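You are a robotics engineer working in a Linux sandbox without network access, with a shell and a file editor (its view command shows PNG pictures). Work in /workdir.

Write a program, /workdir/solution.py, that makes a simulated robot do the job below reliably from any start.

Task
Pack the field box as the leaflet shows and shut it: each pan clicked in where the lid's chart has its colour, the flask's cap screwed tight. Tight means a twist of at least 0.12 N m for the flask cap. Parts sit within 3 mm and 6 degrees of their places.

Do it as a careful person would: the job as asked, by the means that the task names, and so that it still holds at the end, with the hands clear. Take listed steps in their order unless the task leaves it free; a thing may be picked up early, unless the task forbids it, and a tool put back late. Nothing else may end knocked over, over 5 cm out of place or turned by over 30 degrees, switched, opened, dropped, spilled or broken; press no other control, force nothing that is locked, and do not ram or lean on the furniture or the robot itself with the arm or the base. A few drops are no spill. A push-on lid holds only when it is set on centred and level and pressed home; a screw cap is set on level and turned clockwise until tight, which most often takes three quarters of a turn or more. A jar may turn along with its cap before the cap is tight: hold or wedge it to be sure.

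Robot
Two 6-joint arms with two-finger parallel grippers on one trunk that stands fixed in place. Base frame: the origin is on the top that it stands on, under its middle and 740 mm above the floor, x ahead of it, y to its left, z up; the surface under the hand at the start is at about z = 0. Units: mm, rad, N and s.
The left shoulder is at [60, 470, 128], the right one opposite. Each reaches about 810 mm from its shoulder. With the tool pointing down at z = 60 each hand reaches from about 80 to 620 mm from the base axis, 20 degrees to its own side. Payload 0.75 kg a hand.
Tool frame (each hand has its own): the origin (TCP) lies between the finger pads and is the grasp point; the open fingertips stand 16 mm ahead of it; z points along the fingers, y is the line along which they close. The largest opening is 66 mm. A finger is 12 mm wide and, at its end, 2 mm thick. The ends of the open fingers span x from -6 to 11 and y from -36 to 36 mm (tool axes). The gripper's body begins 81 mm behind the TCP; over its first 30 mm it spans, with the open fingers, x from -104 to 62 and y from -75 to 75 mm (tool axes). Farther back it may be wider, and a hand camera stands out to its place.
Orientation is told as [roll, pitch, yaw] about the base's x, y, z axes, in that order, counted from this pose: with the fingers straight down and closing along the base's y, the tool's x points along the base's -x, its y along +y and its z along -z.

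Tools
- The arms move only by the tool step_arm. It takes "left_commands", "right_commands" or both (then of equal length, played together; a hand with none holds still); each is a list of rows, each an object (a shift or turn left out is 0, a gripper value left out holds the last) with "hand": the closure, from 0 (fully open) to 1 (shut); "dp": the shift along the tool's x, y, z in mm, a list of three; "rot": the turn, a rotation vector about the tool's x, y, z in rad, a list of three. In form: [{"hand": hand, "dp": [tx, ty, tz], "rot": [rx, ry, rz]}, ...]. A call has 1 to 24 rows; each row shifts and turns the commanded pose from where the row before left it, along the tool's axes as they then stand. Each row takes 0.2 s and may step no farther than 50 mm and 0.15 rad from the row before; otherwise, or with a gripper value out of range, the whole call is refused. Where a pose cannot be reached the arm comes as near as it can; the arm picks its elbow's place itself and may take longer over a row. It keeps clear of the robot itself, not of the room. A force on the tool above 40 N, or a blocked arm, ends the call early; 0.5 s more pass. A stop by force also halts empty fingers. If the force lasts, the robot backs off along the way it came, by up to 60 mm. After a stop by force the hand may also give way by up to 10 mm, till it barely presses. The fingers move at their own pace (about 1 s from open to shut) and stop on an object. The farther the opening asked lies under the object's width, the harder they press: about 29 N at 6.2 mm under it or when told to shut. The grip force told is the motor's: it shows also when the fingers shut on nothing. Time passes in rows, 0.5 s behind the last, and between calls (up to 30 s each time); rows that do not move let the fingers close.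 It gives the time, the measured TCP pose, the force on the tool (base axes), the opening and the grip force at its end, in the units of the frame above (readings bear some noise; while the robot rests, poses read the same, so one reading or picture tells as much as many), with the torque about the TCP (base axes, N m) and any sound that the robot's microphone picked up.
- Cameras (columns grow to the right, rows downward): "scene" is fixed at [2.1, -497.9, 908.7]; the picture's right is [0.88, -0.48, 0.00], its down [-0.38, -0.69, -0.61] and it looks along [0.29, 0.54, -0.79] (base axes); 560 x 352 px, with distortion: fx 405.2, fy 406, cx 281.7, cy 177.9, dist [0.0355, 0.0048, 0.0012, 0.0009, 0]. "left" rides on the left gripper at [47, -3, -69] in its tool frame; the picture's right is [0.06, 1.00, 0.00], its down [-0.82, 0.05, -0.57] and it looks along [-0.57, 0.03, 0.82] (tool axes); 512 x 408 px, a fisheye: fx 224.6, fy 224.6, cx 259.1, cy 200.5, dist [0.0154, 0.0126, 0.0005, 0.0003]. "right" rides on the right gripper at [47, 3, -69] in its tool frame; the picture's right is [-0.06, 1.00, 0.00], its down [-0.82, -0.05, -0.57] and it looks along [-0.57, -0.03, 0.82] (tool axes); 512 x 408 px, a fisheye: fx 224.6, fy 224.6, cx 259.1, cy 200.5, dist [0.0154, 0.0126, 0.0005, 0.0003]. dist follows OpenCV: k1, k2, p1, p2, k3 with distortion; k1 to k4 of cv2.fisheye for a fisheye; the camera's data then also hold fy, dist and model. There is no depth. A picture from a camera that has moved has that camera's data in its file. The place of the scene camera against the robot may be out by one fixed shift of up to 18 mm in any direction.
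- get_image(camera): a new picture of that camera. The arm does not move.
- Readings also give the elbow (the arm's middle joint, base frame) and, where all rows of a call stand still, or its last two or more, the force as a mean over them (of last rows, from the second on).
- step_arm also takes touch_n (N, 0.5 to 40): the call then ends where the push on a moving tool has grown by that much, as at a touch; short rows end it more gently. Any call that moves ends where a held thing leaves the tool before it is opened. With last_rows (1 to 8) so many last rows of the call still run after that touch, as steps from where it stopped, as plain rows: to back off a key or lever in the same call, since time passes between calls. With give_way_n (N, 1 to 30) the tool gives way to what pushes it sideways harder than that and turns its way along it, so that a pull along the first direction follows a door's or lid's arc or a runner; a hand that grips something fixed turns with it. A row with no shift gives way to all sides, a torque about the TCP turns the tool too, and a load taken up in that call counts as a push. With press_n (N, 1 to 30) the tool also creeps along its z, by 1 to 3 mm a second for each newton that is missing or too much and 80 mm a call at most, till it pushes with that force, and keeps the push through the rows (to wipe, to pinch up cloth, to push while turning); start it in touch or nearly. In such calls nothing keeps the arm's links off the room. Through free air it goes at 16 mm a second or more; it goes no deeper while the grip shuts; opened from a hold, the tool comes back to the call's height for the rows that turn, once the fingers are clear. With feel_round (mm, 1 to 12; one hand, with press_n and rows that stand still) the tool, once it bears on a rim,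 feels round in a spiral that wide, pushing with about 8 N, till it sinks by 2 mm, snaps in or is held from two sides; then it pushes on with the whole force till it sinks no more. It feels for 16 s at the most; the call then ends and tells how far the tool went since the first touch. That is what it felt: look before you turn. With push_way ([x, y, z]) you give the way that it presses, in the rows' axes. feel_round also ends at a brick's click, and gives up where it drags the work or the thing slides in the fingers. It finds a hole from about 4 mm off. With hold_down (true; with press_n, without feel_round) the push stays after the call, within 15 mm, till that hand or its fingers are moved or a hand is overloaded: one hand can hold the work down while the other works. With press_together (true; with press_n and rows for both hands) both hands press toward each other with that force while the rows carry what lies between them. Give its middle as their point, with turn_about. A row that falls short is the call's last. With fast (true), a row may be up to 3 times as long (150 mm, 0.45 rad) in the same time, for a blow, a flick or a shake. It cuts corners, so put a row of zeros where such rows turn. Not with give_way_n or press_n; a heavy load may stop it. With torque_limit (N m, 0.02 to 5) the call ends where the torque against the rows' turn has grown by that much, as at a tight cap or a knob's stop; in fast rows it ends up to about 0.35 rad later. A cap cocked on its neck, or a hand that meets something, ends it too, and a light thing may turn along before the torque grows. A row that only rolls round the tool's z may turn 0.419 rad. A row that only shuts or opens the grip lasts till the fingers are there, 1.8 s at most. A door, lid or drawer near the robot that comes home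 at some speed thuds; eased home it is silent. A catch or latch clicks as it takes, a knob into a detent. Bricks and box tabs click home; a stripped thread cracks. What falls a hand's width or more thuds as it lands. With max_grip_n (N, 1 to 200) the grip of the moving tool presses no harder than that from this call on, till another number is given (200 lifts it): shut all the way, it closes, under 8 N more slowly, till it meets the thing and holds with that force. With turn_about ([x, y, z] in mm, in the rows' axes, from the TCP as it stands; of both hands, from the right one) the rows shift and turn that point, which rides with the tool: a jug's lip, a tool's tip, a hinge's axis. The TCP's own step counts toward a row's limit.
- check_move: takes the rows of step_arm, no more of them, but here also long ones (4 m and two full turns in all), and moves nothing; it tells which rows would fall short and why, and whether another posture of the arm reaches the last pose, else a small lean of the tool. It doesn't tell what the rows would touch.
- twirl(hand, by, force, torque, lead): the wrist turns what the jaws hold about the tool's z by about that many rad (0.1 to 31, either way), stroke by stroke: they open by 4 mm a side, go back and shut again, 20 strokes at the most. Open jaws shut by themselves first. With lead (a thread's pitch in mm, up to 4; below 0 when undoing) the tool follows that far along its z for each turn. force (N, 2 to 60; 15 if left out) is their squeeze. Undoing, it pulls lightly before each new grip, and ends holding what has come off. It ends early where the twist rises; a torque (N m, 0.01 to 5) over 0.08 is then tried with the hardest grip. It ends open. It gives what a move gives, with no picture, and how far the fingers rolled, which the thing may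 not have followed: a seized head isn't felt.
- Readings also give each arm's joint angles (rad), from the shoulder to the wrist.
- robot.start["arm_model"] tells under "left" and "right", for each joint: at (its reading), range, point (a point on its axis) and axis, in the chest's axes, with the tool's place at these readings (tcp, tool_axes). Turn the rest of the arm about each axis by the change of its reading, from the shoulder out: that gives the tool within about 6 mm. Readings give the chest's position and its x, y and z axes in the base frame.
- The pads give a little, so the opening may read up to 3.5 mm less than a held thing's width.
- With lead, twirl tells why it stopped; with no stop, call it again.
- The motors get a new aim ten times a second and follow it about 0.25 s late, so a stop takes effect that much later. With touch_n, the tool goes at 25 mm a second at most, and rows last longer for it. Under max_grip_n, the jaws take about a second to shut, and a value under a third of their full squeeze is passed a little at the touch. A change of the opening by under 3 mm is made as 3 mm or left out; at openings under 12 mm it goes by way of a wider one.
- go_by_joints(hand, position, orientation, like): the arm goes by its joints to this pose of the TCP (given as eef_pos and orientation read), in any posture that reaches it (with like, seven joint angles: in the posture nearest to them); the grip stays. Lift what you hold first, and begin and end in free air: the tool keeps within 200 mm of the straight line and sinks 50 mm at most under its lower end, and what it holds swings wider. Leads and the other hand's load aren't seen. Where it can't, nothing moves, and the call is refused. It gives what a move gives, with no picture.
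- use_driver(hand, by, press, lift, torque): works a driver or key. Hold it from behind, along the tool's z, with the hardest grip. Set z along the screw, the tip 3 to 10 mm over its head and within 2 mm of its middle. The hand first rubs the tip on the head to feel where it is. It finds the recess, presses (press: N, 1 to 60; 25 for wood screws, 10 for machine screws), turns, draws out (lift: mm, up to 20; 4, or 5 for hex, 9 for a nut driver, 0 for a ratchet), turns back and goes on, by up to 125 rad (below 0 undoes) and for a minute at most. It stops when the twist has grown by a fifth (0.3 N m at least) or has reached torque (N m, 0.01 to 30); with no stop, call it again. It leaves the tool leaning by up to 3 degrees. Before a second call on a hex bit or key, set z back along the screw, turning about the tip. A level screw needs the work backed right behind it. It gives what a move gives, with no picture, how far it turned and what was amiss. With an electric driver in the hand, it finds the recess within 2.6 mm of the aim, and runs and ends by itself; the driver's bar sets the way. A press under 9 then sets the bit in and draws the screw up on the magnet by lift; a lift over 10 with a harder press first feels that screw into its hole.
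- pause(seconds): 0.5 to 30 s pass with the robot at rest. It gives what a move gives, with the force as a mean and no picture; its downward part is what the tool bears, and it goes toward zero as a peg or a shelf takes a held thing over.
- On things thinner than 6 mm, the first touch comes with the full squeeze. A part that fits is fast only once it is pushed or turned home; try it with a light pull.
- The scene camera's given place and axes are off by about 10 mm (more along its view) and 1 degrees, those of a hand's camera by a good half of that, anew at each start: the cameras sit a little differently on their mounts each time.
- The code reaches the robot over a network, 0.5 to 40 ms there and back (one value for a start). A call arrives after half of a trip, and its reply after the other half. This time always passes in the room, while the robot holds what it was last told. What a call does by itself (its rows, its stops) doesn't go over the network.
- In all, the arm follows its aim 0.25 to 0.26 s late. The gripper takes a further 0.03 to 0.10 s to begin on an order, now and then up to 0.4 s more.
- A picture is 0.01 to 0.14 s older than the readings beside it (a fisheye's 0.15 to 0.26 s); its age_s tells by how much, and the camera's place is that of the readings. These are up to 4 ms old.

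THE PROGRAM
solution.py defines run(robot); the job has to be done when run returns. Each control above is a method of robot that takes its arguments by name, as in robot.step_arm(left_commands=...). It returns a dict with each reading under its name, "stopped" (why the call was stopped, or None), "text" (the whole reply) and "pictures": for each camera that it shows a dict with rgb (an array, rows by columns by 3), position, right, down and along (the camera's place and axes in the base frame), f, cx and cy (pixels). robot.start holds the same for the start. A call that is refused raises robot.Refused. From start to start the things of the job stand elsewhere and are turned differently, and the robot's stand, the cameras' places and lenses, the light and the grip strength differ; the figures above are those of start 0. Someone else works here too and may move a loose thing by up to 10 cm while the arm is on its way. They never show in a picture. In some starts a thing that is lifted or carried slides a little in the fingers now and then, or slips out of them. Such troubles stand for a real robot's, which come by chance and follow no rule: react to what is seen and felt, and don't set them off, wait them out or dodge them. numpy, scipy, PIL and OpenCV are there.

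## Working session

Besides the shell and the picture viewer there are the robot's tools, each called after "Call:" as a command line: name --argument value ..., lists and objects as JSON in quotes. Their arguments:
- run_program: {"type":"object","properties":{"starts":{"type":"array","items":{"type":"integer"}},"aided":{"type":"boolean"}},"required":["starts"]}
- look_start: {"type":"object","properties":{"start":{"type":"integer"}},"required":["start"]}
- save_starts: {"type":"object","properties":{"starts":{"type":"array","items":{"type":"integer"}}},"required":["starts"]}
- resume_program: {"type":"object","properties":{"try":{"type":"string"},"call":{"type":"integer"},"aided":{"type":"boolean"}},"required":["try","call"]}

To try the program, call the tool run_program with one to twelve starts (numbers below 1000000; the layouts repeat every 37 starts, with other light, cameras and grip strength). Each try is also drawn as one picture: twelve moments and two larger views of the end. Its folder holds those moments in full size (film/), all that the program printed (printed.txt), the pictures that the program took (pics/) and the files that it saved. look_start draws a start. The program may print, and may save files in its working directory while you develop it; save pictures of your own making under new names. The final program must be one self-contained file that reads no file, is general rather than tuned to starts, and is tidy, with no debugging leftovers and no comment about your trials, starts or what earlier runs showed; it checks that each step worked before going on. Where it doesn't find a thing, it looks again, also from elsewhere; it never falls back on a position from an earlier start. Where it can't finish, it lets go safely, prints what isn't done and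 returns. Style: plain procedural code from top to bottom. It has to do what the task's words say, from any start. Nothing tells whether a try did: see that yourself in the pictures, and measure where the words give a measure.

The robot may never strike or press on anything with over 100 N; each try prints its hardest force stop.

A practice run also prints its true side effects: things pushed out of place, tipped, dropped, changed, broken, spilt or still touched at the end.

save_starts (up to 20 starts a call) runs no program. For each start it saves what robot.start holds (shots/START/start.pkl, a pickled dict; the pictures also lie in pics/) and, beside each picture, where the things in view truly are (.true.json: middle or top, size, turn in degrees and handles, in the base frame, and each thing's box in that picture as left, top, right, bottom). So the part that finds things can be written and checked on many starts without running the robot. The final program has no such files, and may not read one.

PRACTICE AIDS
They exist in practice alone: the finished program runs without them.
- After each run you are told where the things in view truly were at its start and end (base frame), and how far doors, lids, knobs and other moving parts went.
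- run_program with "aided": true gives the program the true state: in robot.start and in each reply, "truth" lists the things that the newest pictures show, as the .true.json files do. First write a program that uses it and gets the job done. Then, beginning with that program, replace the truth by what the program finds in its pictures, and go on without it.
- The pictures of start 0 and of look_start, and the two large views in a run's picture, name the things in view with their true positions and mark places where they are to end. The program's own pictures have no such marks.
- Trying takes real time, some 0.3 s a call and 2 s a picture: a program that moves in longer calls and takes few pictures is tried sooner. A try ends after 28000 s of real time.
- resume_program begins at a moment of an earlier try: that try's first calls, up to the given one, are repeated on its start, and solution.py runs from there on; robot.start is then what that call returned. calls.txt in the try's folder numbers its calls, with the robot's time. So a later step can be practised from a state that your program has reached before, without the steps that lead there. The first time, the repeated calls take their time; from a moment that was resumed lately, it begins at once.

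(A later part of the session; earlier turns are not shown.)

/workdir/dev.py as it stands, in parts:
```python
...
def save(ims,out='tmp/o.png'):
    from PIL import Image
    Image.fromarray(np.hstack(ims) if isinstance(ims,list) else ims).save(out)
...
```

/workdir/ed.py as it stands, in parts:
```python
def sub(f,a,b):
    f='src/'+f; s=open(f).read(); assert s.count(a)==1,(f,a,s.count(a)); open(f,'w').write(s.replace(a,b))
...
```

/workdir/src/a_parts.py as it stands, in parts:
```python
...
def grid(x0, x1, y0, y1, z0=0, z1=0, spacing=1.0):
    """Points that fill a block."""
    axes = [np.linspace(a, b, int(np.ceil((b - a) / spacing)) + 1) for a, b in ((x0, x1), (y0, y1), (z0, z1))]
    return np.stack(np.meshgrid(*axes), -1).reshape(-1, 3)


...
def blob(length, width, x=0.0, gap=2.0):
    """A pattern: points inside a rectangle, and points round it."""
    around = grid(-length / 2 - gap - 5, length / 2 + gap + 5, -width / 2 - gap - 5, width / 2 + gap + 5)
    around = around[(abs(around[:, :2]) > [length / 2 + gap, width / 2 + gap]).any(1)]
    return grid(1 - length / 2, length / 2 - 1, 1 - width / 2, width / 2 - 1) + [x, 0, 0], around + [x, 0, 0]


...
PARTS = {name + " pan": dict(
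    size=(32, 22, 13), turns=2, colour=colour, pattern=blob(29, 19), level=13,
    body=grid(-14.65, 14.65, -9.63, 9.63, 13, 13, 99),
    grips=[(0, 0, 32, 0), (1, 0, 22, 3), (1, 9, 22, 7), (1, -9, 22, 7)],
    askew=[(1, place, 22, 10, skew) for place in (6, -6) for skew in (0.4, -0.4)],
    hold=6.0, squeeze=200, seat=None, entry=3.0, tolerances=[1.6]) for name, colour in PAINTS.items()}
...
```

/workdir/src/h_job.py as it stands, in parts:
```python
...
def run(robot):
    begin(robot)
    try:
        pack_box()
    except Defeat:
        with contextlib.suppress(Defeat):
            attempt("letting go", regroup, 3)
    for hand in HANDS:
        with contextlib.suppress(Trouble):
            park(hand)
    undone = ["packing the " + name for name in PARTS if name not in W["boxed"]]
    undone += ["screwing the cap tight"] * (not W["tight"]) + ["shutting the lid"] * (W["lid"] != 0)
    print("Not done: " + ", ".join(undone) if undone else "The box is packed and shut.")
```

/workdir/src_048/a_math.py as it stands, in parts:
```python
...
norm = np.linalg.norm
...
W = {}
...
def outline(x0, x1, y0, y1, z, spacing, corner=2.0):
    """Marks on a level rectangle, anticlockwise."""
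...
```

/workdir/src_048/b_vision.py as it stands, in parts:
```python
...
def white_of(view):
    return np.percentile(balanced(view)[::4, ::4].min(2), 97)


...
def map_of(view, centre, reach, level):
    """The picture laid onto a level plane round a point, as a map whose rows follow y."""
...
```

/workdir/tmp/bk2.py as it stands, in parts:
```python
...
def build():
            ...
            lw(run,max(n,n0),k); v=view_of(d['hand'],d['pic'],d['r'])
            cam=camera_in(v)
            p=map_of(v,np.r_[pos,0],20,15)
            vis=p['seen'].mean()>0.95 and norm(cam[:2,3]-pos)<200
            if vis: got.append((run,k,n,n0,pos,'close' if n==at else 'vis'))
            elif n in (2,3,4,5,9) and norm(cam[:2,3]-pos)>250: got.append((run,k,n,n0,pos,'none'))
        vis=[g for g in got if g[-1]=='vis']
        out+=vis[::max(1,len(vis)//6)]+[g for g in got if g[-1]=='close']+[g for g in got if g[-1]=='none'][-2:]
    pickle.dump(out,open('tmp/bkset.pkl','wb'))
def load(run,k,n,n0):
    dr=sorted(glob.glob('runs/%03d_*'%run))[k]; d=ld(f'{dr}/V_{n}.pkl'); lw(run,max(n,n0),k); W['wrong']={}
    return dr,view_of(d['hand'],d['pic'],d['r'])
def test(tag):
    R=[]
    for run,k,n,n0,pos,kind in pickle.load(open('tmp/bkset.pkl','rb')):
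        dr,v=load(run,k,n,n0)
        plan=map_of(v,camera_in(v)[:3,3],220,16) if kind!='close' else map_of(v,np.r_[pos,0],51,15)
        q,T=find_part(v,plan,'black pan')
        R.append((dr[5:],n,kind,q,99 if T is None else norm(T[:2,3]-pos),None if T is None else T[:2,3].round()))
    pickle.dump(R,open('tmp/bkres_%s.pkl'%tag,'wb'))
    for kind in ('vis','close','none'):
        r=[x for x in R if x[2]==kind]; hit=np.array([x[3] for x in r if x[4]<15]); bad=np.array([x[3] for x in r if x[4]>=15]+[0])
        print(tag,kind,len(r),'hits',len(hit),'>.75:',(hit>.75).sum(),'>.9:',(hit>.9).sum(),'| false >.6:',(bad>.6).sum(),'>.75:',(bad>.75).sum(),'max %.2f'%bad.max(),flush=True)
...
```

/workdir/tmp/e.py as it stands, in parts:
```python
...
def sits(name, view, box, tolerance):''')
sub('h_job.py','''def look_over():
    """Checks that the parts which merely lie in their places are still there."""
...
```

```bash
cd /workdir && cat src/f_handle.py; cat tmp/sv.py; cat dev.py
```

```text
# ------------------------------------------------------- taking and putting

def look_for(view, name):
    """Looks for a part in a picture from close above it, and notes its pose. Returns whether it is seen."""
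    T, part = place_of(name), PARTS[name]
    for reach, least in ((35, 0.6), (130, 0.75)):
        plan = map_of(view, T[:3, 3], reach + part["size"][0] / 2, T[2, 3] + part["level"])
        quality, found = find_part(view, plan, name, [(*T[:2, 3], yaw_of(T))])
        note("seen", name, quality, None if found is None else (found[:3, 3] - T[:3, 3], tilt_of(found) * 57.3), truth(name))  #dev
        if found is not None and quality + 0.1 * (norm((found - T)[:2, 3]) < 6) > least:
            W["loose"][name] = same_way_round(name, found, T)
            return True
    return False


def close_in(hand, name, G):
    """Measures a part's pose anew from the hand that is to take it, once more if a finger hides it."""
    T, view = place_of(name), look(hand)
    if look_for(view, name):
        return
    if in_sight(view, camera_in(view), apply(T, part_points(name))).mean() < 0.7:
        move_to(hand, raised(T @ G, rise_of(name) + 3))
        if look_for(look(hand), name):
            return
    W["wrong"].setdefault(name, []).append(T[:2, 3])
    mark_missing(name, T[:3, 3])
    raise Trouble("the %s is not where it was" % name)


def go_over(hand, name, grip):
    """Brings the open fingers to over a part, ready for a grip."""
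    call_on(hand)
    set_fingers(hand, grip["span"] + 12, max_grip_n=PARTS[name]["squeeze"])
    travel(hand, way_in(hand, name, place_of(name), grip["start"], grip["span"] + 9, round_part(name))[1])


def grasp(hand, name, grip):
    """Takes a part and lifts it clear. Returns False if it has to be planned for anew."""
    start, span, across = grip["start"], grip["span"], grip["across"]
    go_over(hand, name, grip)
    expected = place_of(name)
    close_in(hand, name, start)
    T = place_of(name)
    gate = way_in(hand, name, T, start, span + 9, round_part(name))[1]
    above = raised(T @ start, rise_of(name))
    if (gate is None or norm((T - expected)[:2, 3]) > 15 or norm(miss_of(tips(hand), above, (0, 0, 0))[3:]) > 0.4
            or min(norm((P - tips(hand))[:3, 3]) for P in (gate, above)) > 45):
        return False
    settle(hand, above, 1.5)
    settle(hand, T @ start, 1.5, tries=2, headroom=0)
    if norm((tips(hand) - T @ start)[:3, 3]) > 4.5:
        raise Trouble("the fingers did not get round the %s" % name)
    set_fingers(hand, 0)
    note("closed", opening_of(hand), W["reply"][hand + "_gripper_force"])  #dev
    under, over = PARTS[name].get("gauge", (5, 1.5))
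    if not across - under < opening_of(hand) < (across + span) / 2 + over:
        set_fingers(hand, span + 12)
        mark_missing(name, T[:3, 3])
        raise Trouble("the fingers did not close on the %s as they should" % name)
    H = inv(grip["G"])
    H[2, 3] = (inv(tips(hand)) @ T @ start @ H)[2, 3]
    W[hand].update(held=(name, H), anchor=None, across=max(across, opening_of(hand)))
    del W["loose"][name]
    back_off(hand, rise_of(name), round_part(name))
    return True


def see_held(hand, view):
    """Measures how the held part sits in the fingers, where it may have slid.

    Each fit starts from the first one in this hold, or from the first since it slid far.
    """
    name, H = W[hand]["held"]
    anchor = H if W[hand]["anchor"] is None else W[hand]["anchor"]
    pitch = 0.005 if name in ("brush", "tube") else 0.03
    T, share = fit_part(view, name, tips_in(view) @ anchor, [3, 0.8, 1.5, 0.02, pitch, 0.03], (4, 2, 1), True, 0.1)
    if share < 0.6:
        for shift in ((0, 0, 0), (-7, 0, 0), (7, 0, 0), (0, 0, 6)):
            start = tips_in(view) @ shifted(H, shift)
            other = fit_part(view, name, start, [6, 0.8, 5, 0.02, 0.25, 0.04], (6, 3, 1.5), True)
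            if other[1] > share + 0.1:
                (T, share), W[hand]["anchor"] = other, None
    note("held", share, to_vector(inv(H) @ inv(tips_in(view)) @ T) * DEG)  #dev
    if share < 0.35:
        raise Trouble("the %s cannot be made out in the fingers" % name)
    W[hand]["held"] = (name, inv(tips_in(view)) @ T)
    if W[hand]["anchor"] is None:
        W[hand]["anchor"] = W[hand]["held"][1]


def let_go(hand):
    """Opens the fingers a little. Returns the pose of the part that they held."""
    H = W[hand]["held"][1]
    W[hand]["held"] = None
    set_fingers(hand, W[hand]["across"] + 5)
    return tips(hand) @ H


def go_to_spot(hand, spots):
    """Carries the held part to over the first of the spots that the hand gets to with ease, and returns that."""
    name, H = W[hand]["held"]
    solids, opening = round_part(name), W[hand]["across"] + 9
    ways, again = itertools.tee((*way_in(hand, name, spot, inv(H), opening, solids), spot) for spot in spots)
    for most in (1, np.inf):
        for cost, gate, spot in ways if most == 1 else sorted(again, key=first):
            path = path_to(hand, gate) if cost < most else None
            if path is not None:
                follow(hand, path)
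                return spot
    raise Trouble("there is no room to lay the %s down" % name)


def lay_down(hand, spots):
    """Lays the held part down on one of the spots."""
    name, spot = W[hand]["held"][0], go_to_spot(hand, spots)
    with contextlib.suppress(Trouble):
        see_held(hand, look(hand))
    H = W[hand]["held"][1]
    settle(hand, raised(spot @ inv(H), 7), 3, H[:3, 3], 1)
    lower(hand, raised(spot @ inv(H), -2), H[:3, 3])
    relax(hand)
    T = let_go(hand)
    W["loose"][name] = flat(*T[:2, 3], yaw_of(T), spot[2, 3])
    W["wrong"].pop(name, None)
    back_off(hand, rise_of(name), round_part(name))


def box_shift(before):
    """How far any corner of the box has moved since it had this x, y and yaw."""
    change = W["state"][18:] - before
    return norm(change[:2]) + 150 * abs(wrap(change[2]))


def box_stayed(hand):
    """Looks whether the box is still where it was, if it is in sight, and finds it again if it is not."""
    view, before = look(hand), W["state"][18:]
    if count_of(box_features(view)) >= 45 and find_box(view) is None:
        locate_box(hand)
    return box_shift(before) < 10


def sight(hand):
    """Looks at the held part and the box. Returns the box's pose as this arm sees it, or None."""
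    view = look(hand)
    see_held(hand, view)
    return find_box(view)


def seat_for(hand):
    """The seat for the held part, and the pose to come down to it from."""
    (name, H), across = W[hand]["held"], W[hand]["across"]
    cost, seat = best_seat(hand, name, inv(H), across, tips(hand), round_part(name))
    if cost == np.inf:
        raise Trouble("the %s cannot be put in as it is held" % name)
    return seat, way_in(hand, name, box_pose() @ seat, inv(H), across + 5, round_part(name))[1]


def bring(hand):
    """Carries the held part to just over its seat, with an eye on the box. Returns the seat."""
    for _ in range(4):
        travel(hand, seat_for(hand)[1], 125)
        if not box_stayed(hand):
            continue
        seat, gate = seat_for(hand)
        travel(hand, gate)
        before = W["state"][18:]
        box = sight(hand)
        if box is None:
            locate_box(hand)
        elif box_shift(before) < 10:
            name, H = W[hand]["held"]
            move_to(hand, raised(box @ seat @ inv(H), rise_of(name)))
            entry = PARTS[name]["entry"]
            settle(hand, raised(box @ seat @ inv(H), entry + 4), 1.2, H[:3, 3], 3, dip=entry / 2 + 4)
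            return seat
    raise Trouble("the box was not where it was expected")


def aim_at(hand, seat):
    """From a new picture, the pose that puts the held part on a seat, and the part's foot in the hand."""
    before = W["state"][18:]
    box = sight(hand)
    if box is None or box_shift(before) > 15:
        raise Trouble("the box was lost from sight")
    H = W[hand]["held"][1]
    name = W[hand]["held"][0]  #dev
    note("hover", to_vector(inv(box @ seat) @ tips(hand) @ H) * DEG, (inv(H))[:3, 3], truth(name))  #dev
    return box @ seat @ inv(H), H[:3, 3]


def snapped(since):
    """Whether something has snapped in since so many sounds were heard, and has not popped out again."""
    sounds = [sound for sound in W["sounds"][since:] if any(word in sound for word in ("snap", "click", "pop"))]
    return bool(sounds) and sounds[-1].rfind("pop") < max(sounds[-1].rfind("snap"), sounds[-1].rfind("click"))


def press_home(hand, point, most):
    """Pushes down harder and harder, until something snaps in or gives way. Returns whether it snapped."""
    since, start, stance = len(W["sounds"]), tips(hand), joints(hand)
    for _ in range(10):
        lack = most - force_on(hand)[2]
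        if lack < 1 or miss_of(tips(hand), start, point)[2] < -3.5:
            break
        stopped = bear(hand, np.clip(lack, 4, 10), point, stance)
        note("  press", miss_of(tips(hand), start, point) * DEG, force_on(hand))  #dev
        if stopped or snapped(since):
            break
    relax(hand)
    return snapped(since)


def set_down(hand, seat):
    """Lowers the held part into its seat; a pan is pressed as hard as the grip holds it."""
    name, since = W[hand]["held"][0], len(W["sounds"])
    entry, tolerances = PARTS[name]["entry"], PARTS[name].get("tolerances", [2.2])
    for shift in ((0, 0), (0, 0), (0.8, 0.6), (-0.8, -0.6), (0.8, -0.6), (-0.8, 0.6), (0, 0)):
        goal, point = aim_at(hand, seat @ flat(*shift, 0))
        height = max(1, PARTS[name].get("clear", CLEAR_OF_RIBS) - seat[2, 3] - inv(W[hand]["held"][1])[2, 3])
        settle(hand, raised(goal, entry + 2), 0.7, point, dip=entry / 2 + 2)
        lower(hand, raised(goal, height), point)
        if name not in PANS:
            relax(hand)
        elif snapped(since) or press_home(hand, point, 27):
            return
        for tolerance in tolerances:
            goal, point = aim_at(hand, seat)
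            miss = miss_of(tips(hand), goal, point)
            if miss[2] - height > max(1.5, entry / 2 - 1):
                break
            if norm(miss[:2]) < tolerance and abs(miss[5]) < (0.02 * tolerance if name == "tube" else 0.07):
                return
            if tolerance < tolerances[-1]:
                settle(hand, raised(goal, height + 0.5), 0.6, point, 3, 0)
        move_to(hand, raised(tips(hand), entry + 4 - miss[2]), learn=0)
    raise Trouble("the %s does not go into its place" % name)


def push_pan(hand, name, T):
    """Presses a pan that stands in its socket at T home with the shut fingertips."""
    top = pose(tips(hand)[:3, :3], apply(T, [0, 0, PARTS[name]["size"][2]])) @ pose(t=(-PAD_MIDDLE, 0, 0))
    move_to(hand, raised(top, 7), learn=0)
    settle(hand, raised(top, 5), 2, tries=4)
    set_fingers(hand, 0)
    if opening_of(hand) > 5:
        raise Trouble("the fingers did not shut over the %s" % name)
    settle(hand, raised(top, 4), 1.5, tries=2)
    lower(hand, raised(top, -4))
    press_home(hand, (PAD_MIDDLE, 0, 0), 38)


def see_box(hand, seat):
    """A picture and the box's pose in it: from where the hand stands or, failing that, from above a seat."""
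    view = look(hand)
    box = find_box(view)
    return view_box(hand, seat[0, 3], min(seat[1, 3], -20)) if box is None else (view, box)


def sits(name, view, box, tolerance):
    """Whether a picture shows a packed part in its place, or None if it does not show that clearly."""
    seat = same_way_round(name, W["seats"][name], W["boxed"][name])
    T, share = fit_part(view, name, box @ seat, [2, 2, 1, 0.02, 0.02, 0.1], (4, 2, 1))
    miss = to_vector(inv(box @ seat) @ T)
    note("after", name, share, miss * DEG, truth(name))  #dev
    if share < (0.7 if name == "insert" else 0.4) or norm(miss[:2]) > tolerance or abs(miss[5]) > 0.03 * tolerance:
        return False if share > 0.8 else None
    W["boxed"][name] = seat @ flat(*miss[:2], miss[5])
    return True


def check_seat(name, view, box, tolerance):
    """Whether a part is in its place, by this picture or a second one. If it is not, it counts as loose again."""
    seated = sits(name, view, box, tolerance)
    if seated is None:
        hand = nearest_hand(place_of(name)[:2, 3])
        set_fingers(hand, OPEN_WIDTH)
        seated = sits(name, *view_box(hand, *W["boxed"][name][:2, 3] * [1, 0.5] - [0, 25]), 3.0)
    if not seated:
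        W["loose"][name] = box_pose() @ W["boxed"].pop(name)
        W["fallen"].add(name)
    return bool(seated)


def put_in(hand):
    """Sets the held part into its seat, lets go and backs off. Returns whether it sits there."""
    name, since = W[hand]["held"][0], len(W["sounds"])
    seat = bring(hand)
    set_down(hand, seat)
    T = let_go(hand)
    W["loose"][name] = box_pose() @ seat
    W["wrong"].pop(name, None)
    if name in PANS and not snapped(since):
        push_pan(hand, name, T)
    back_off(hand, max(6, T[2, 3] + PARTS[name]["hold"] + rise_of(name) - tips(hand)[2, 3]), round_part(name))
    set_fingers(hand, W[hand]["across"] + 12)
    if name in PANS and not snapped(since):
        raise Trouble("the %s did not click in" % name)
    del W["loose"][name]
    W["boxed"][name] = seat
    view, box = see_box(hand, seat)
    if name in PANS: T, share = fit_part(view, name, box @ seat, [2, 2, 1, 0.02, 0.02, 0.1], (4, 2, 1)); note("after", name, share, to_vector(inv(box @ seat) @ T) * DEG, truth(name))  #dev
    return name in PANS or check_seat(name, view, box, 2.5)
import sys; sys.path.insert(0,'.')
from dev import *
import dev
dev.note=lambda *a:0
def runs(rs):
    for run in rs:
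        for k,dr in enumerate(sorted(glob.glob('runs/%03d_*'%run))):
            if glob.glob(dr+'/V_20.pkl'): yield run,k,dr
def survey_views(run,k,dr):
    n=next(n for n in range(4,40) if ld(f'{dr}/V_{n}.pkl')['W'].get('loose'))
    lw(run,n,k); W['loose']={}; W['wrong']={}
    vs=[]
    for i in range(4):
        d=ld(f'{dr}/V_{i}.pkl'); vs.append(view_of(d['hand'],d['pic'],d['r']))
    return vs
if __name__=='__main__':
  print(' '*14,' '.join(n[:5].rjust(5) for n in PARTS))
  for run,k,dr in runs(map(int,sys.argv[1:])):
    vs=survey_views(run,k,dr); seen={}
    for v in vs: spot_parts(v,PARTS,seen)
    T=seen['black pan'][1]
    print(dr[5:].ljust(14),' '.join('%5.2f'%(seen[n][0] if seen[n][1] is not None else 0) for n in PARTS),None if T is None else T[:2,3].round(),flush=True)
import sys,pickle,glob,time,types
for f in sorted(glob.glob('src/[a-h]_*.py')): exec(compile(open(f).read(),f,'exec'))
from sheet import sheet,plot
np.set_printoptions(precision=2,suppress=True,linewidth=200)
ld=lambda f:pickle.load(open(f,'rb'))
def lv(f):
    d=ld(f); v=view_of(d['hand'],d['pic'],d['r']); v['truth']=d.get('truth'); v['r']=d['r']; return v
def fresh(n):
    st=ld(f'shots/{n%37}/start.pkl'); W.clear()
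    W.update(robot=types.SimpleNamespace(start=st),reply=st,state=np.zeros(21),spread=np.diag(np.r_[ARM_SPREAD,ARM_SPREAD,1,1,1]**2),left={"held":None,"shy":0},right={"held":None,"shy":0},lid=None,boxed={},loose={},trays=[],rests=None,hints={},wrong={},fallen=set(),failed={},sounds=[],chance=np.random.default_rng(0),seats={n:p["seat"] for n,p in PARTS.items()})
    return st
def draw(v,sets,k=2,gam=0.7):
    im=(255*(cv2.resize(v['rgb'],None,fx=k,fy=k,interpolation=cv2.INTER_CUBIC).clip(0,255)/255)**gam).astype(np.uint8)
    for i,P in enumerate(sets):
        for q in P: cv2.circle(im,tuple(int(a) for a in (q+.5)*k),globals().get("R",1),[(255,0,0),(0,255,0),(0,90,255),(255,255,0)][i%4],-1)
    return im
def note(*a): print(*a)
def lw(run,n,k=0):
    import glob as g
    dr=sorted(g.glob('runs/%03d_*'%run))[k]; d=ld(f'{dr}/V_{n}.pkl'); W.clear(); W.update(rests=None,hints={},wrong={},fallen=set(),chance=np.random.default_rng(0)); W.update(d["W"]); W['reply']=d['r']; [W[h].setdefault('shy',0) for h in HANDS]
    v=view_of(d['hand'],d['pic'],d['r']); v['truth']=d.get('truth'); return v
def px(v,T,marks): return project(v['lens'],apply(inv(camera_in(v))@T,marks[:,:3]))
def save(ims,out='tmp/o.png'):
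    from PIL import Image
    Image.fromarray(np.hstack(ims) if isinstance(ims,list) else ims).save(out)
DEG=[1,1,1,57.3,57.3,57.3]
def truth(name): return None
def tilt_of(T): return np.arccos(np.clip(abs(T[2, 2]), 0, 1))
```

```bash
cd /workdir && python3 - <<'E'
from ed import *
sub('h_job.py','''    undone += ["screwing the cap tight"] * (not W["tight"]) + ["shutting the lid"] * (W["lid"] != 0)
''','''    if not W["tight"]:
        undone.append("screwing the cap tight")
    if W["lid"] != 0:
        undone.append("shutting the lid")
''')
E
grep -E "forced doubt|still boxed| after " runs/052_start{57,64,65}/log.txt | tail -60 | cut -c1-170
python3 - <<'E'
import pickle,numpy as np
for t in 'AB':
    R=pickle.load(open(f'/workdir/tmp/bkres_{t}.pkl','rb'))
    print(t)
    for r in R:
        if r[4]>=15 and r[3]>0.7: print('  ',r[0],r[1],r[2],round(r[3],2),round(r[4]),r[5])
E
```

```text
runs/052_start64/log.txt:1024.4 after flask 0.65 [ 0.26 -0.27 -0.05 -0.15 -0.08 -2.03] ([324.0, 12.0, 19.0], -94.0, 0, [5.0, 32.0], array([104.61,  41.68,  19.  ]))
runs/052_start64/log.txt:1024.4 forced doubt sponge
runs/052_start64/log.txt:1031.2 after sponge 0.75 [-0.24  0.72 -1.49  0.59 -0.14  0.06] ([321.0, -43.0, 16.0], -2.0, 0, [5.0, 27.0], array([103.53, -13.39,  16.  ]))
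runs/052_start64/log.txt:1031.2 still boxed sponge True
runs/052_start64/log.txt:1031.2 forced doubt tube
runs/052_start64/log.txt:1050.2 after tube 1.00 [ 1.81  0.45  0.06 -0.57 -0.45  0.16] ([274.0, 0.0, 13.0], -3.0, 5, [4.0, 22.0], array([55.06, 27.94, 13.  ]))
runs/052_start64/log.txt:1050.2 still boxed tube True
runs/052_start64/log.txt:1050.2 forced doubt brush
runs/052_start64/log.txt:1055.2 after brush 0.99 [ 0.71  0.29  0.14  0.15 -0.04 -0.32] ([171.0, -76.0, 15.0], -3.0, 8, [9.0, 22.0], array([-45.23, -51.61,  15.  ]))
runs/052_start64/log.txt:1055.2 still boxed brush True
runs/052_start64/log.txt:1055.2 forced doubt eraser
runs/052_start64/log.txt:1061.2 after eraser 0.96 [-0.11 -0.25  0.33 -1.62  0.39  0.21] ([300.0, -83.0, 13.0], -3.0, 0, [5.0, 21.0], array([ 83.94, -54.1 ,  13.  ]))
runs/052_start64/log.txt:1061.2 still boxed eraser True
runs/052_start64/log.txt:1061.2 forced doubt insert
runs/052_start64/log.txt:1068.3 after insert 0.93 [-0.81  0.7  -0.07  0.26 -0.16 -0.03] ([173.0, -10.0, 24.0], -2.0, 0, [18.0, 29.0], array([-45.53,  14.42,  24.  ]))
runs/052_start64/log.txt:1068.3 still boxed insert True
runs/052_start64/log.txt:1068.3 forced doubt flask
runs/052_start64/log.txt:1081.0 after flask 0.57 [-0.32  0.06 -0.34  1.05  0.06 -0.78] ([324.0, 12.0, 19.0], -94.0, 0, [5.0, 32.0], array([104.61,  41.68,  19.  ]))
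runs/052_start64/log.txt:1081.0 still boxed flask True
runs/052_start65/log.txt: 101.2 after lemon pan 1.00 [-0.15  0.16  0.45  0.02 -0.13  0.03] ([320.0, 18.0, 12.0], -172.0, 0, [5.0, 18.0], array([-99.37,  40.22,  12.  ]))
runs/052_start65/log.txt: 137.6 after tangerine pan 1.00 [-0.1  -0.    0.14  0.23  0.16  0.26] ([294.0, 15.0, 12.0], -172.0, 0, [5.0, 18.0], array([-73.2 ,  39.57,  12.  
runs/052_start65/log.txt: 188.2 after vermilion pan 1.00 [ 0.14 -0.09  0.02 -0.01 -0.09  0.28] ([268.0, 9.0, 12.0], -172.0, 0, [5.0, 18.0], array([-45.77,  40.77,  12.  ]
runs/052_start65/log.txt: 224.3 after opera pan 1.00 [-0.28 -0.12  0.61  0.2  -0.18 -0.08] ([242.0, 5.0, 12.0], -172.0, 0, [5.0, 18.0], array([-19.61,  40.12,  12.  ]))
runs/052_start65/log.txt: 258.0 after mauve pan 1.00 [-0.11 -0.28 -0.37  0.06  0.28  0.24] ([215.0, 1.0, 12.0], -172.0, 0, [5.0, 18.0], array([ 8.68, 40.18, 12.  ]))
runs/052_start65/log.txt: 293.4 after azure pan 1.00 [ 0.23 -0.09  0.02 -0.27 -0.15  0.02] ([315.0, 66.0, 12.0], -172.0, 0, [5.0, 18.0], array([-99.4 , -10.27,  12.  ]))
runs/052_start65/log.txt: 331.7 after lagoon pan 1.00 [-0.15 -0.22 -0.47 -0.07  0.21 -0.05] ([289.0, 61.0, 12.0], -172.0, 0, [5.0, 18.0], array([-73.09,  -9.92,  12.  ]))
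runs/052_start65/log.txt: 364.0 after leaf green pan 1.00 [ 0.11  0.04 -0.4  -0.18 -0.2   0.63] ([262.0, 57.0, 12.0], -172.0, 0, [5.0, 18.0], array([-45.62, -10.52,  12. 
runs/052_start65/log.txt: 402.6 after earth brown pan 1.00 [ 0.02  0.02 -0.18 -0.02  0.07  0.25] ([236.0, 54.0, 12.0], -172.0, 0, [5.0, 18.0], array([-19.45, -10.71,  12.
runs/052_start65/log.txt: 443.4 after black pan 1.00 [ 0.02 -0.17 -1.38  0.97 -0.08 -0.34] ([210.0, 48.0, 12.0], 7.0, 0, [5.0, 18.0], array([ 7.96, -9.04, 12.  ]))
runs/052_start65/log.txt: 490.5 after flask 0.99 [-0.77 -0.01  0.53 -0.03  1.62 -0.15] ([121.0, -16.0, 19.0], 7.0, 0, [5.0, 32.0], array([104.09,  43.64,  19.  ]))
runs/052_start65/log.txt: 538.7 after cap 0.88 [ 0.47  0.44  1.71 -0.22  0.52  1.54] None
runs/052_start65/log.txt: 764.7 after sponge 0.97 [ 0.91 -0.54  0.22  0.    0.3   0.05] ([111.0, 29.0, 16.0], 10.0, 0, [5.0, 27.0], array([105.26, -13.48,  16.  ]))
runs/052_start65/log.txt: 815.4 after tube 1.00 [ 1.46  0.94  0.49 -1.68 -0.26  0.81] ([168.0, -2.0, 13.0], -171.0, 5, [4.0, 22.0], array([54.51, 26.94, 13.  ]))
runs/052_start65/log.txt: 863.9 after brush 1.00 [ 1.17 -0.22 -0.02  0.02  0.31 -0.2 ] ([252.0, 94.0, 16.0], -170.0, 3, [10.0, 21.0], array([-44.89, -53.01,  16.  ]))
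runs/052_start65/log.txt: 903.8 after eraser 1.00 [-0.61  0.6   0.18 -0.63 -0.98 -0.03] ([124.0, 74.0, 13.0], 10.0, 0, [5.0, 21.0], array([ 84.64, -55.54,  13.  ]))
runs/052_start65/log.txt: 953.7 after insert 0.99 [ 0.84  1.19 -0.02  0.6  -0.51 -0.09] ([264.0, 26.0, 24.0], 10.0, 0, [18.0, 29.0], array([-44.9 ,  16.04,  24.  ]))
runs/052_start65/log.txt: 964.1 after flask 0.65 [-1.71  0.39  0.08  0.09 -0.12 -3.35] ([122.0, -25.0, 19.0], 9.0, 0, [5.0, 32.0], array([103.8 ,  41.61,  19.  ]))
runs/052_start65/log.txt: 964.1 after sponge 0.58 [ 1.51 -0.7  -1.33 -0.24 -0.39  0.52] ([111.0, 29.0, 16.0], 10.0, 0, [5.0, 27.0], array([105.26, -13.48,  16.  ]))
runs/052_start65/log.txt: 964.1 after tube 1.00 [ 1.55  0.45 -0.01  0.04 -0.3  -0.67] ([168.0, -2.0, 13.0], -171.0, 5, [4.0, 22.0], array([54.51, 26.94, 13.  ]))
runs/052_start65/log.txt: 964.1 after brush 0.99 [ 0.92 -0.25 -0.06  0.11  0.18  0.18] ([252.0, 94.0, 16.0], -170.0, 3, [10.0, 21.0], array([-44.89, -53.01,  16.  ]))
runs/052_start65/log.txt: 964.1 after eraser 1.00 [-0.53  0.85  0.27  2.17 -0.38  0.18] ([124.0, 74.0, 13.0], 10.0, 0, [5.0, 21.0], array([ 84.64, -55.54,  13.  ]))
runs/052_start65/log.txt: 964.1 after insert 0.74 [ 1.05  1.12 -0.07  0.14 -0.34  0.01] ([264.0, 26.0, 24.0], 10.0, 0, [18.0, 29.0], array([-44.9 ,  16.04,  24.  ]))
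runs/052_start65/log.txt: 964.1 forced doubt flask
runs/052_start65/log.txt: 977.6 after flask 0.71 [ 0.12 -0.06 -0.11  0.38 -1.29 -1.7 ] ([122.0, -25.0, 19.0], 9.0, 0, [5.0, 32.0], array([103.8 ,  41.61,  19.  ]))
runs/052_start65/log.txt: 977.6 still boxed flask True
runs/052_start65/log.txt: 977.6 forced doubt sponge
runs/052_start65/log.txt: 990.1 after sponge 0.97 [ 1.14 -0.85  0.18  0.07 -0.14  0.  ] ([111.0, 29.0, 16.0], 10.0, 0, [5.0, 27.0], array([105.26, -13.48,  16.  ]))
runs/052_start65/log.txt: 990.1 still boxed sponge True
runs/052_start65/log.txt: 990.1 forced doubt tube
runs/052_start65/log.txt:1001.1 after tube 1.00 [ 1.15  0.45  0.53 -0.09 -0.55  0.02] ([168.0, -2.0, 13.0], -171.0, 5, [4.0, 22.0], array([54.51, 26.94, 13.  ]))
runs/052_start65/log.txt:1001.1 still boxed tube True
runs/052_start65/log.txt:1001.1 forced doubt brush
runs/052_start65/log.txt:1011.4 after brush 1.00 [ 0.77 -0.33 -1.42  0.17  1.23 -0.1 ] ([252.0, 94.0, 16.0], -170.0, 3, [10.0, 21.0], array([-44.89, -53.01,  16.  ]))
runs/052_start65/log.txt:1011.4 still boxed brush True
runs/052_start65/log.txt:1011.4 forced doubt eraser
runs/052_start65/log.txt:1018.6 after eraser 0.91 [-0.87 -0.33 -1.2  -1.76 -0.01  0.5 ] ([124.0, 74.0, 13.0], 10.0, 0, [5.0, 21.0], array([ 84.64, -55.54,  13.  ]))
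runs/052_start65/log.txt:1018.6 still boxed eraser True
runs/052_start65/log.txt:1018.6 forced doubt insert
runs/052_start65/log.txt:1030.6 after insert 0.96 [ 0.83  1.12 -0.01  0.09 -0.35 -0.12] ([264.0, 26.0, 24.0], 10.0, 0, [18.0, 29.0], array([-44.9 ,  16.04,  24.  ]))
runs/052_start65/log.txt:1030.6 still boxed insert True
A
   044_start2 4 none 0.71 442 [378. -85.]
   048_start26 17 vis 0.94 160 [334. 202.]
   048_start31 36 vis 0.84 183 [301. 250.]
   052_start65 9 none 0.73 247 [325. 113.]
B
   044_start2 4 none 0.78 337 [251.   7.]
   044_start27 5 none 0.7 366 [112. -36.]
   044_start27 9 none 0.75 430 [302. -93.]
   045_start10 8 vis 0.92 290 [351.  31.]
   045_start10 9 none 0.73 221 [213.  44.]
   045_start18 4 none 0.88 298 [376. 108.]
   046_start12 0 vis 0.88 216 [293. 106.]
   046_start18 4 none 0.8 341 [384.  61.]
   046_start18 9 none 0.9 263 [272.  83.]
   047_start20 4 none 0.75 322 [218.  13.]
   047_start20 9 none 0.8 254 [307. 130.]
   047_start21 4 none 0.78 377 [253. -57.]
   047_start22 4 none 0.77 366 [240.  -6.]
   048_start11 5 none 0.71 363 [125. -18.]
   048_start11 9 none 0.81 267 [153.  75.]
   048_start13 9 none 0.76 378 [398. -23.]
   048_start26 4 none 0.76 340 [235.  -4.]
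   048_start31 36 vis 0.89 183 [301. 250.]
   048_start31 5 none 0.76 409 [193. -66.]
   052_start42 16 vis 0.81 275 [405. 225.]
   052_start42 48 vis 0.95 21 [110. 227.]
   052_start42 68 vis 0.98 20 [111. 227.]
   052_start42 9 none 0.84 177 [218.  77.]
   052_start57 4 none 0.76 333 [211.  -0.]
   052_start65 9 none 0.78 247 [325. 113.]
```

```bash
cd /workdir && cat > tmp/bk3.py <<'E'
import sys; sys.path.insert(0,'.'); sys.path.insert(0,'tmp')
from bk2 import *
S=pickle.load(open('tmp/bkset.pkl','rb')); R=pickle.load(open('tmp/bkres_%s.pkl'%sys.argv[1],'rb'))
tiles=[]
def tile(v,pos,txt):
    p=map_of(v,np.r_[pos,0],40,15)
    im=(255*(np.clip(p['rgb']/white_of(v),0,1))**0.8).astype(np.uint8)[::-1]
    im=cv2.resize(im,(192,192),interpolation=cv2.INTER_CUBIC).copy()
    cv2.putText(im,txt,(2,12),0,0.4,(255,255,0),1); return im
mode=sys.argv[2]
for (run,k,n,n0,pos,kind),r in zip(S,R):
    if mode=='false' and r[4]>=15 and r[3]>0.75:
        dr,v=load(run,k,n,n0); tiles.append(tile(v,r[5],'%s %d %.2f'%(r[0],n,r[3])))
    if mode=='miss' and kind!='none' and (r[4]>=15 or r[3]<0.8):
        dr,v=load(run,k,n,n0); tiles.append(tile(v,pos,'%s %d %.2f %d'%(r[0],n,r[3],r[4])))
while len(tiles)%7: tiles.append(tiles[0]*0)
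save(np.vstack([np.hstack(tiles[i:i+7]) for i in range(0,len(tiles),7)]),'tmp/o%s.png'%mode)
E
python3 tmp/bk3.py B false; python3 tmp/bk3.py B miss
```

```text
(no output)
```

View /workdir/tmp/ofalse.png

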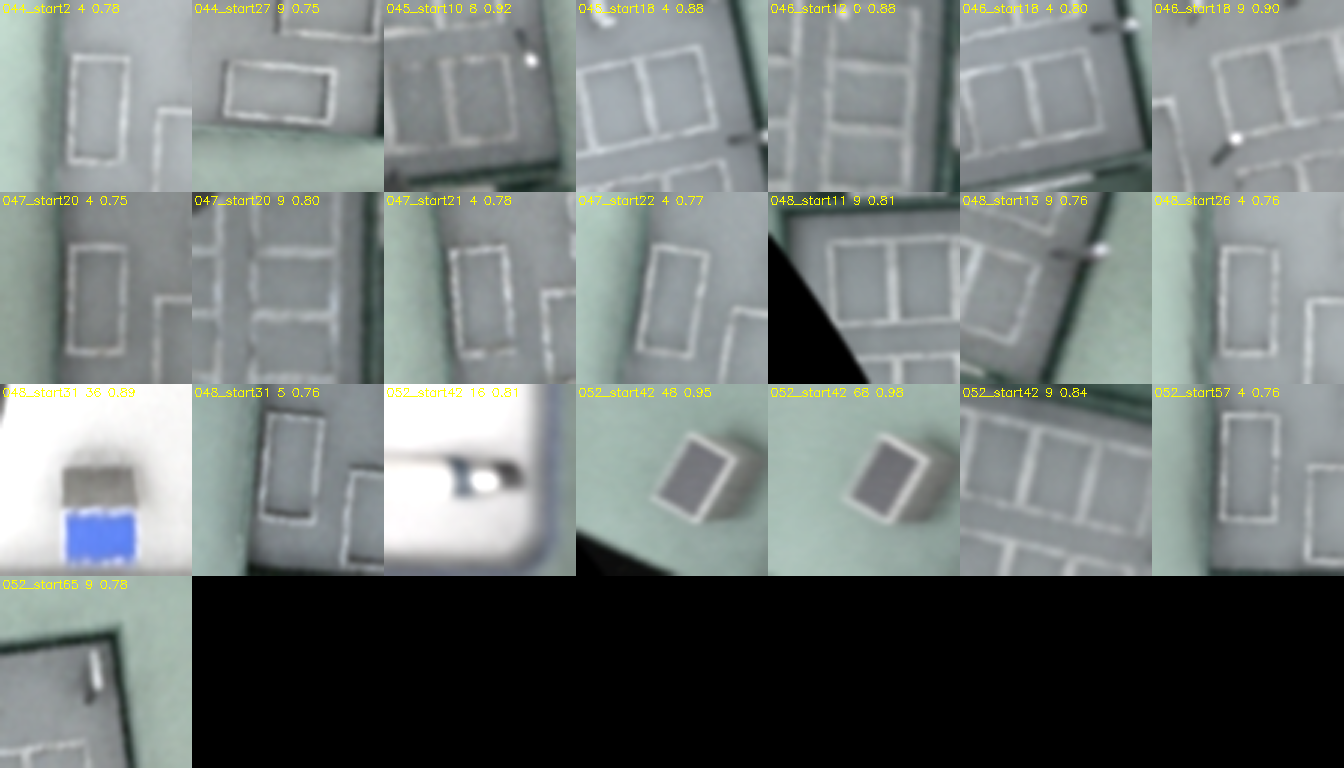

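View /workdir/tmp/omiss.png

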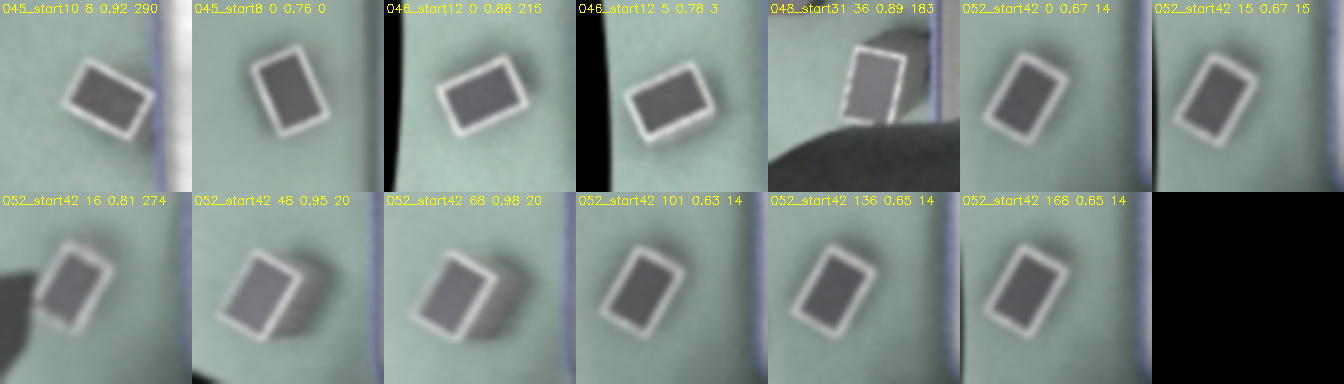

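```bash
cd /workdir && cat > tmp/bk4.py <<'E'
import sys; sys.path.insert(0,'.'); sys.path.insert(0,'tmp')
from bk2 import *
import dev
p=PARTS['black pan']
RIM=outline(-15.35,15.35,-10.35,10.35,13,3,2)
print(len(RIM))
rim=outline(-15.4,15.4,-10.4,10.4,0,1,0)[:,:3]; inner=outline(-12,12,-7,7,0,1,0)[:,:3]
old=dev.part_features
def pf(view,name,eye,on_dark,scale=1):
    if name=='black pan' and on_dark and norm(eye)>170: return [(RIM,view['grey'],True)]
    return old(view,name,eye,on_dark,scale)
dev.part_features=pf
for tag in sys.argv[1:]:
    if tag in 'DE': p['trim']=[(None,(rim,inner))]
    if tag in 'EF': p['colour']=(None,(0,0.17),(0,0.6)); p['pattern']=(grid(-11.5,11.5,-6.5,6.5),blob(29,19)[1])
    test(tag)
E
grep -n "def outline" -A10 src/a_math.py; grep -n "def trace" -A28 src/a_math.py; (python3 tmp/bk4.py D > tmp/D.txt &  python3 tmp/bk4.py E > tmp/E.txt; wait); cat tmp/D.txt tmp/E.txt
```

```text
230:def outline(x0, x1, y0, y1, z, spacing, corner=2.0):
231-    """Marks on a level rectangle, anticlockwise."""
232-    marks = []
233-    corners = np.array([[x0, y0, z], [x1, y0, z], [x1, y1, z], [x0, y1, z]], float)
234-    for a, b in zip(corners, np.roll(corners, -1, 0)):
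235-        inset = corner * unit(b - a)
236-        marks.append(along(a + inset, b - inset, max(2, int(norm(b - a) / spacing))))
237-    return np.vstack(marks)
238-
239-
240-def ring(x, y, z, radius, count):
276:def trace(lens, image, marks, reach, ridge=False):
277-    """Looks up to `reach` mm to either side of each mark for a bright ridge or a rising edge.
278-
279-    Returns the pixels found and their contrast.
280-    """
281-    pixels, normals = line_pixels(lens, marks)
282-    scale = lens["f"] / norm(marks[:, :3], axis=1, keepdims=True)
283-    across, lengthwise = normals * scale, normals[:, ::-1] * [1, -1] * scale
284-    steps = np.arange(-reach - 4, reach + 4.01, 0.2)
285-    line = pixels[:, None] + steps[None, :, None] * across[:, None]
286-    profile = np.mean([sample(image, line + s * lengthwise[:, None]) for s in (-2, -1, 0, 1, 2)], 0)
287-    sigma = 5 * max(1.1 if ridge else 0.4, 1 / np.median(scale))
288-    if ridge:
289-        response = -gaussian_filter1d(profile - profile.mean(1, keepdims=True), sigma, order=2) * sigma ** 2
290-    else:
291-        response = gaussian_filter1d(profile, sigma, order=1) * sigma
292-    before, middle, after = response[:, :-2], response[:, 1:-1], response[:, 2:]
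293-    peak = (middle >= before) & (middle > after) & (abs(steps[1:-1]) <= reach)
294-    k = np.where(peak, middle, -np.inf).argmax(1)
295-    a, b, c = (r[np.arange(len(k)), k] for r in (before, middle, after))
296-    offset = steps[k + 1] + 0.1 * np.clip((a - c) / (a - 2 * b + c - 1e-9), -1, 1)
297-    return pixels + offset[:, None] * across, np.where(peak.any(1), b, 0)
32
D vis 129 hits 128 >.75: 128 >.9: 125 | false >.6: 1 >.75: 1 max 0.89
D close 26 hits 26 >.75: 26 >.9: 26 | false >.6: 0 >.75: 0 max 0.00
D none 56 hits 0 >.75: 0 >.9: 0 | false >.6: 20 >.75: 10 max 0.78
32
E vis 129 hits 129 >.75: 129 >.9: 127 | false >.6: 0 >.75: 0 max 0.00
E close 26 hits 26 >.75: 26 >.9: 26 | false >.6: 0 >.75: 0 max 0.00
E none 56 hits 0 >.75: 0 >.9: 0 | false >.6: 24 >.75: 5 max 0.81
```

```bash
cd /workdir && sed -i 's/r\[3\]>0.75:/r[3]>0.66:/' tmp/bk3.py && python3 tmp/bk3.py E false
```

```text
(no output)
```

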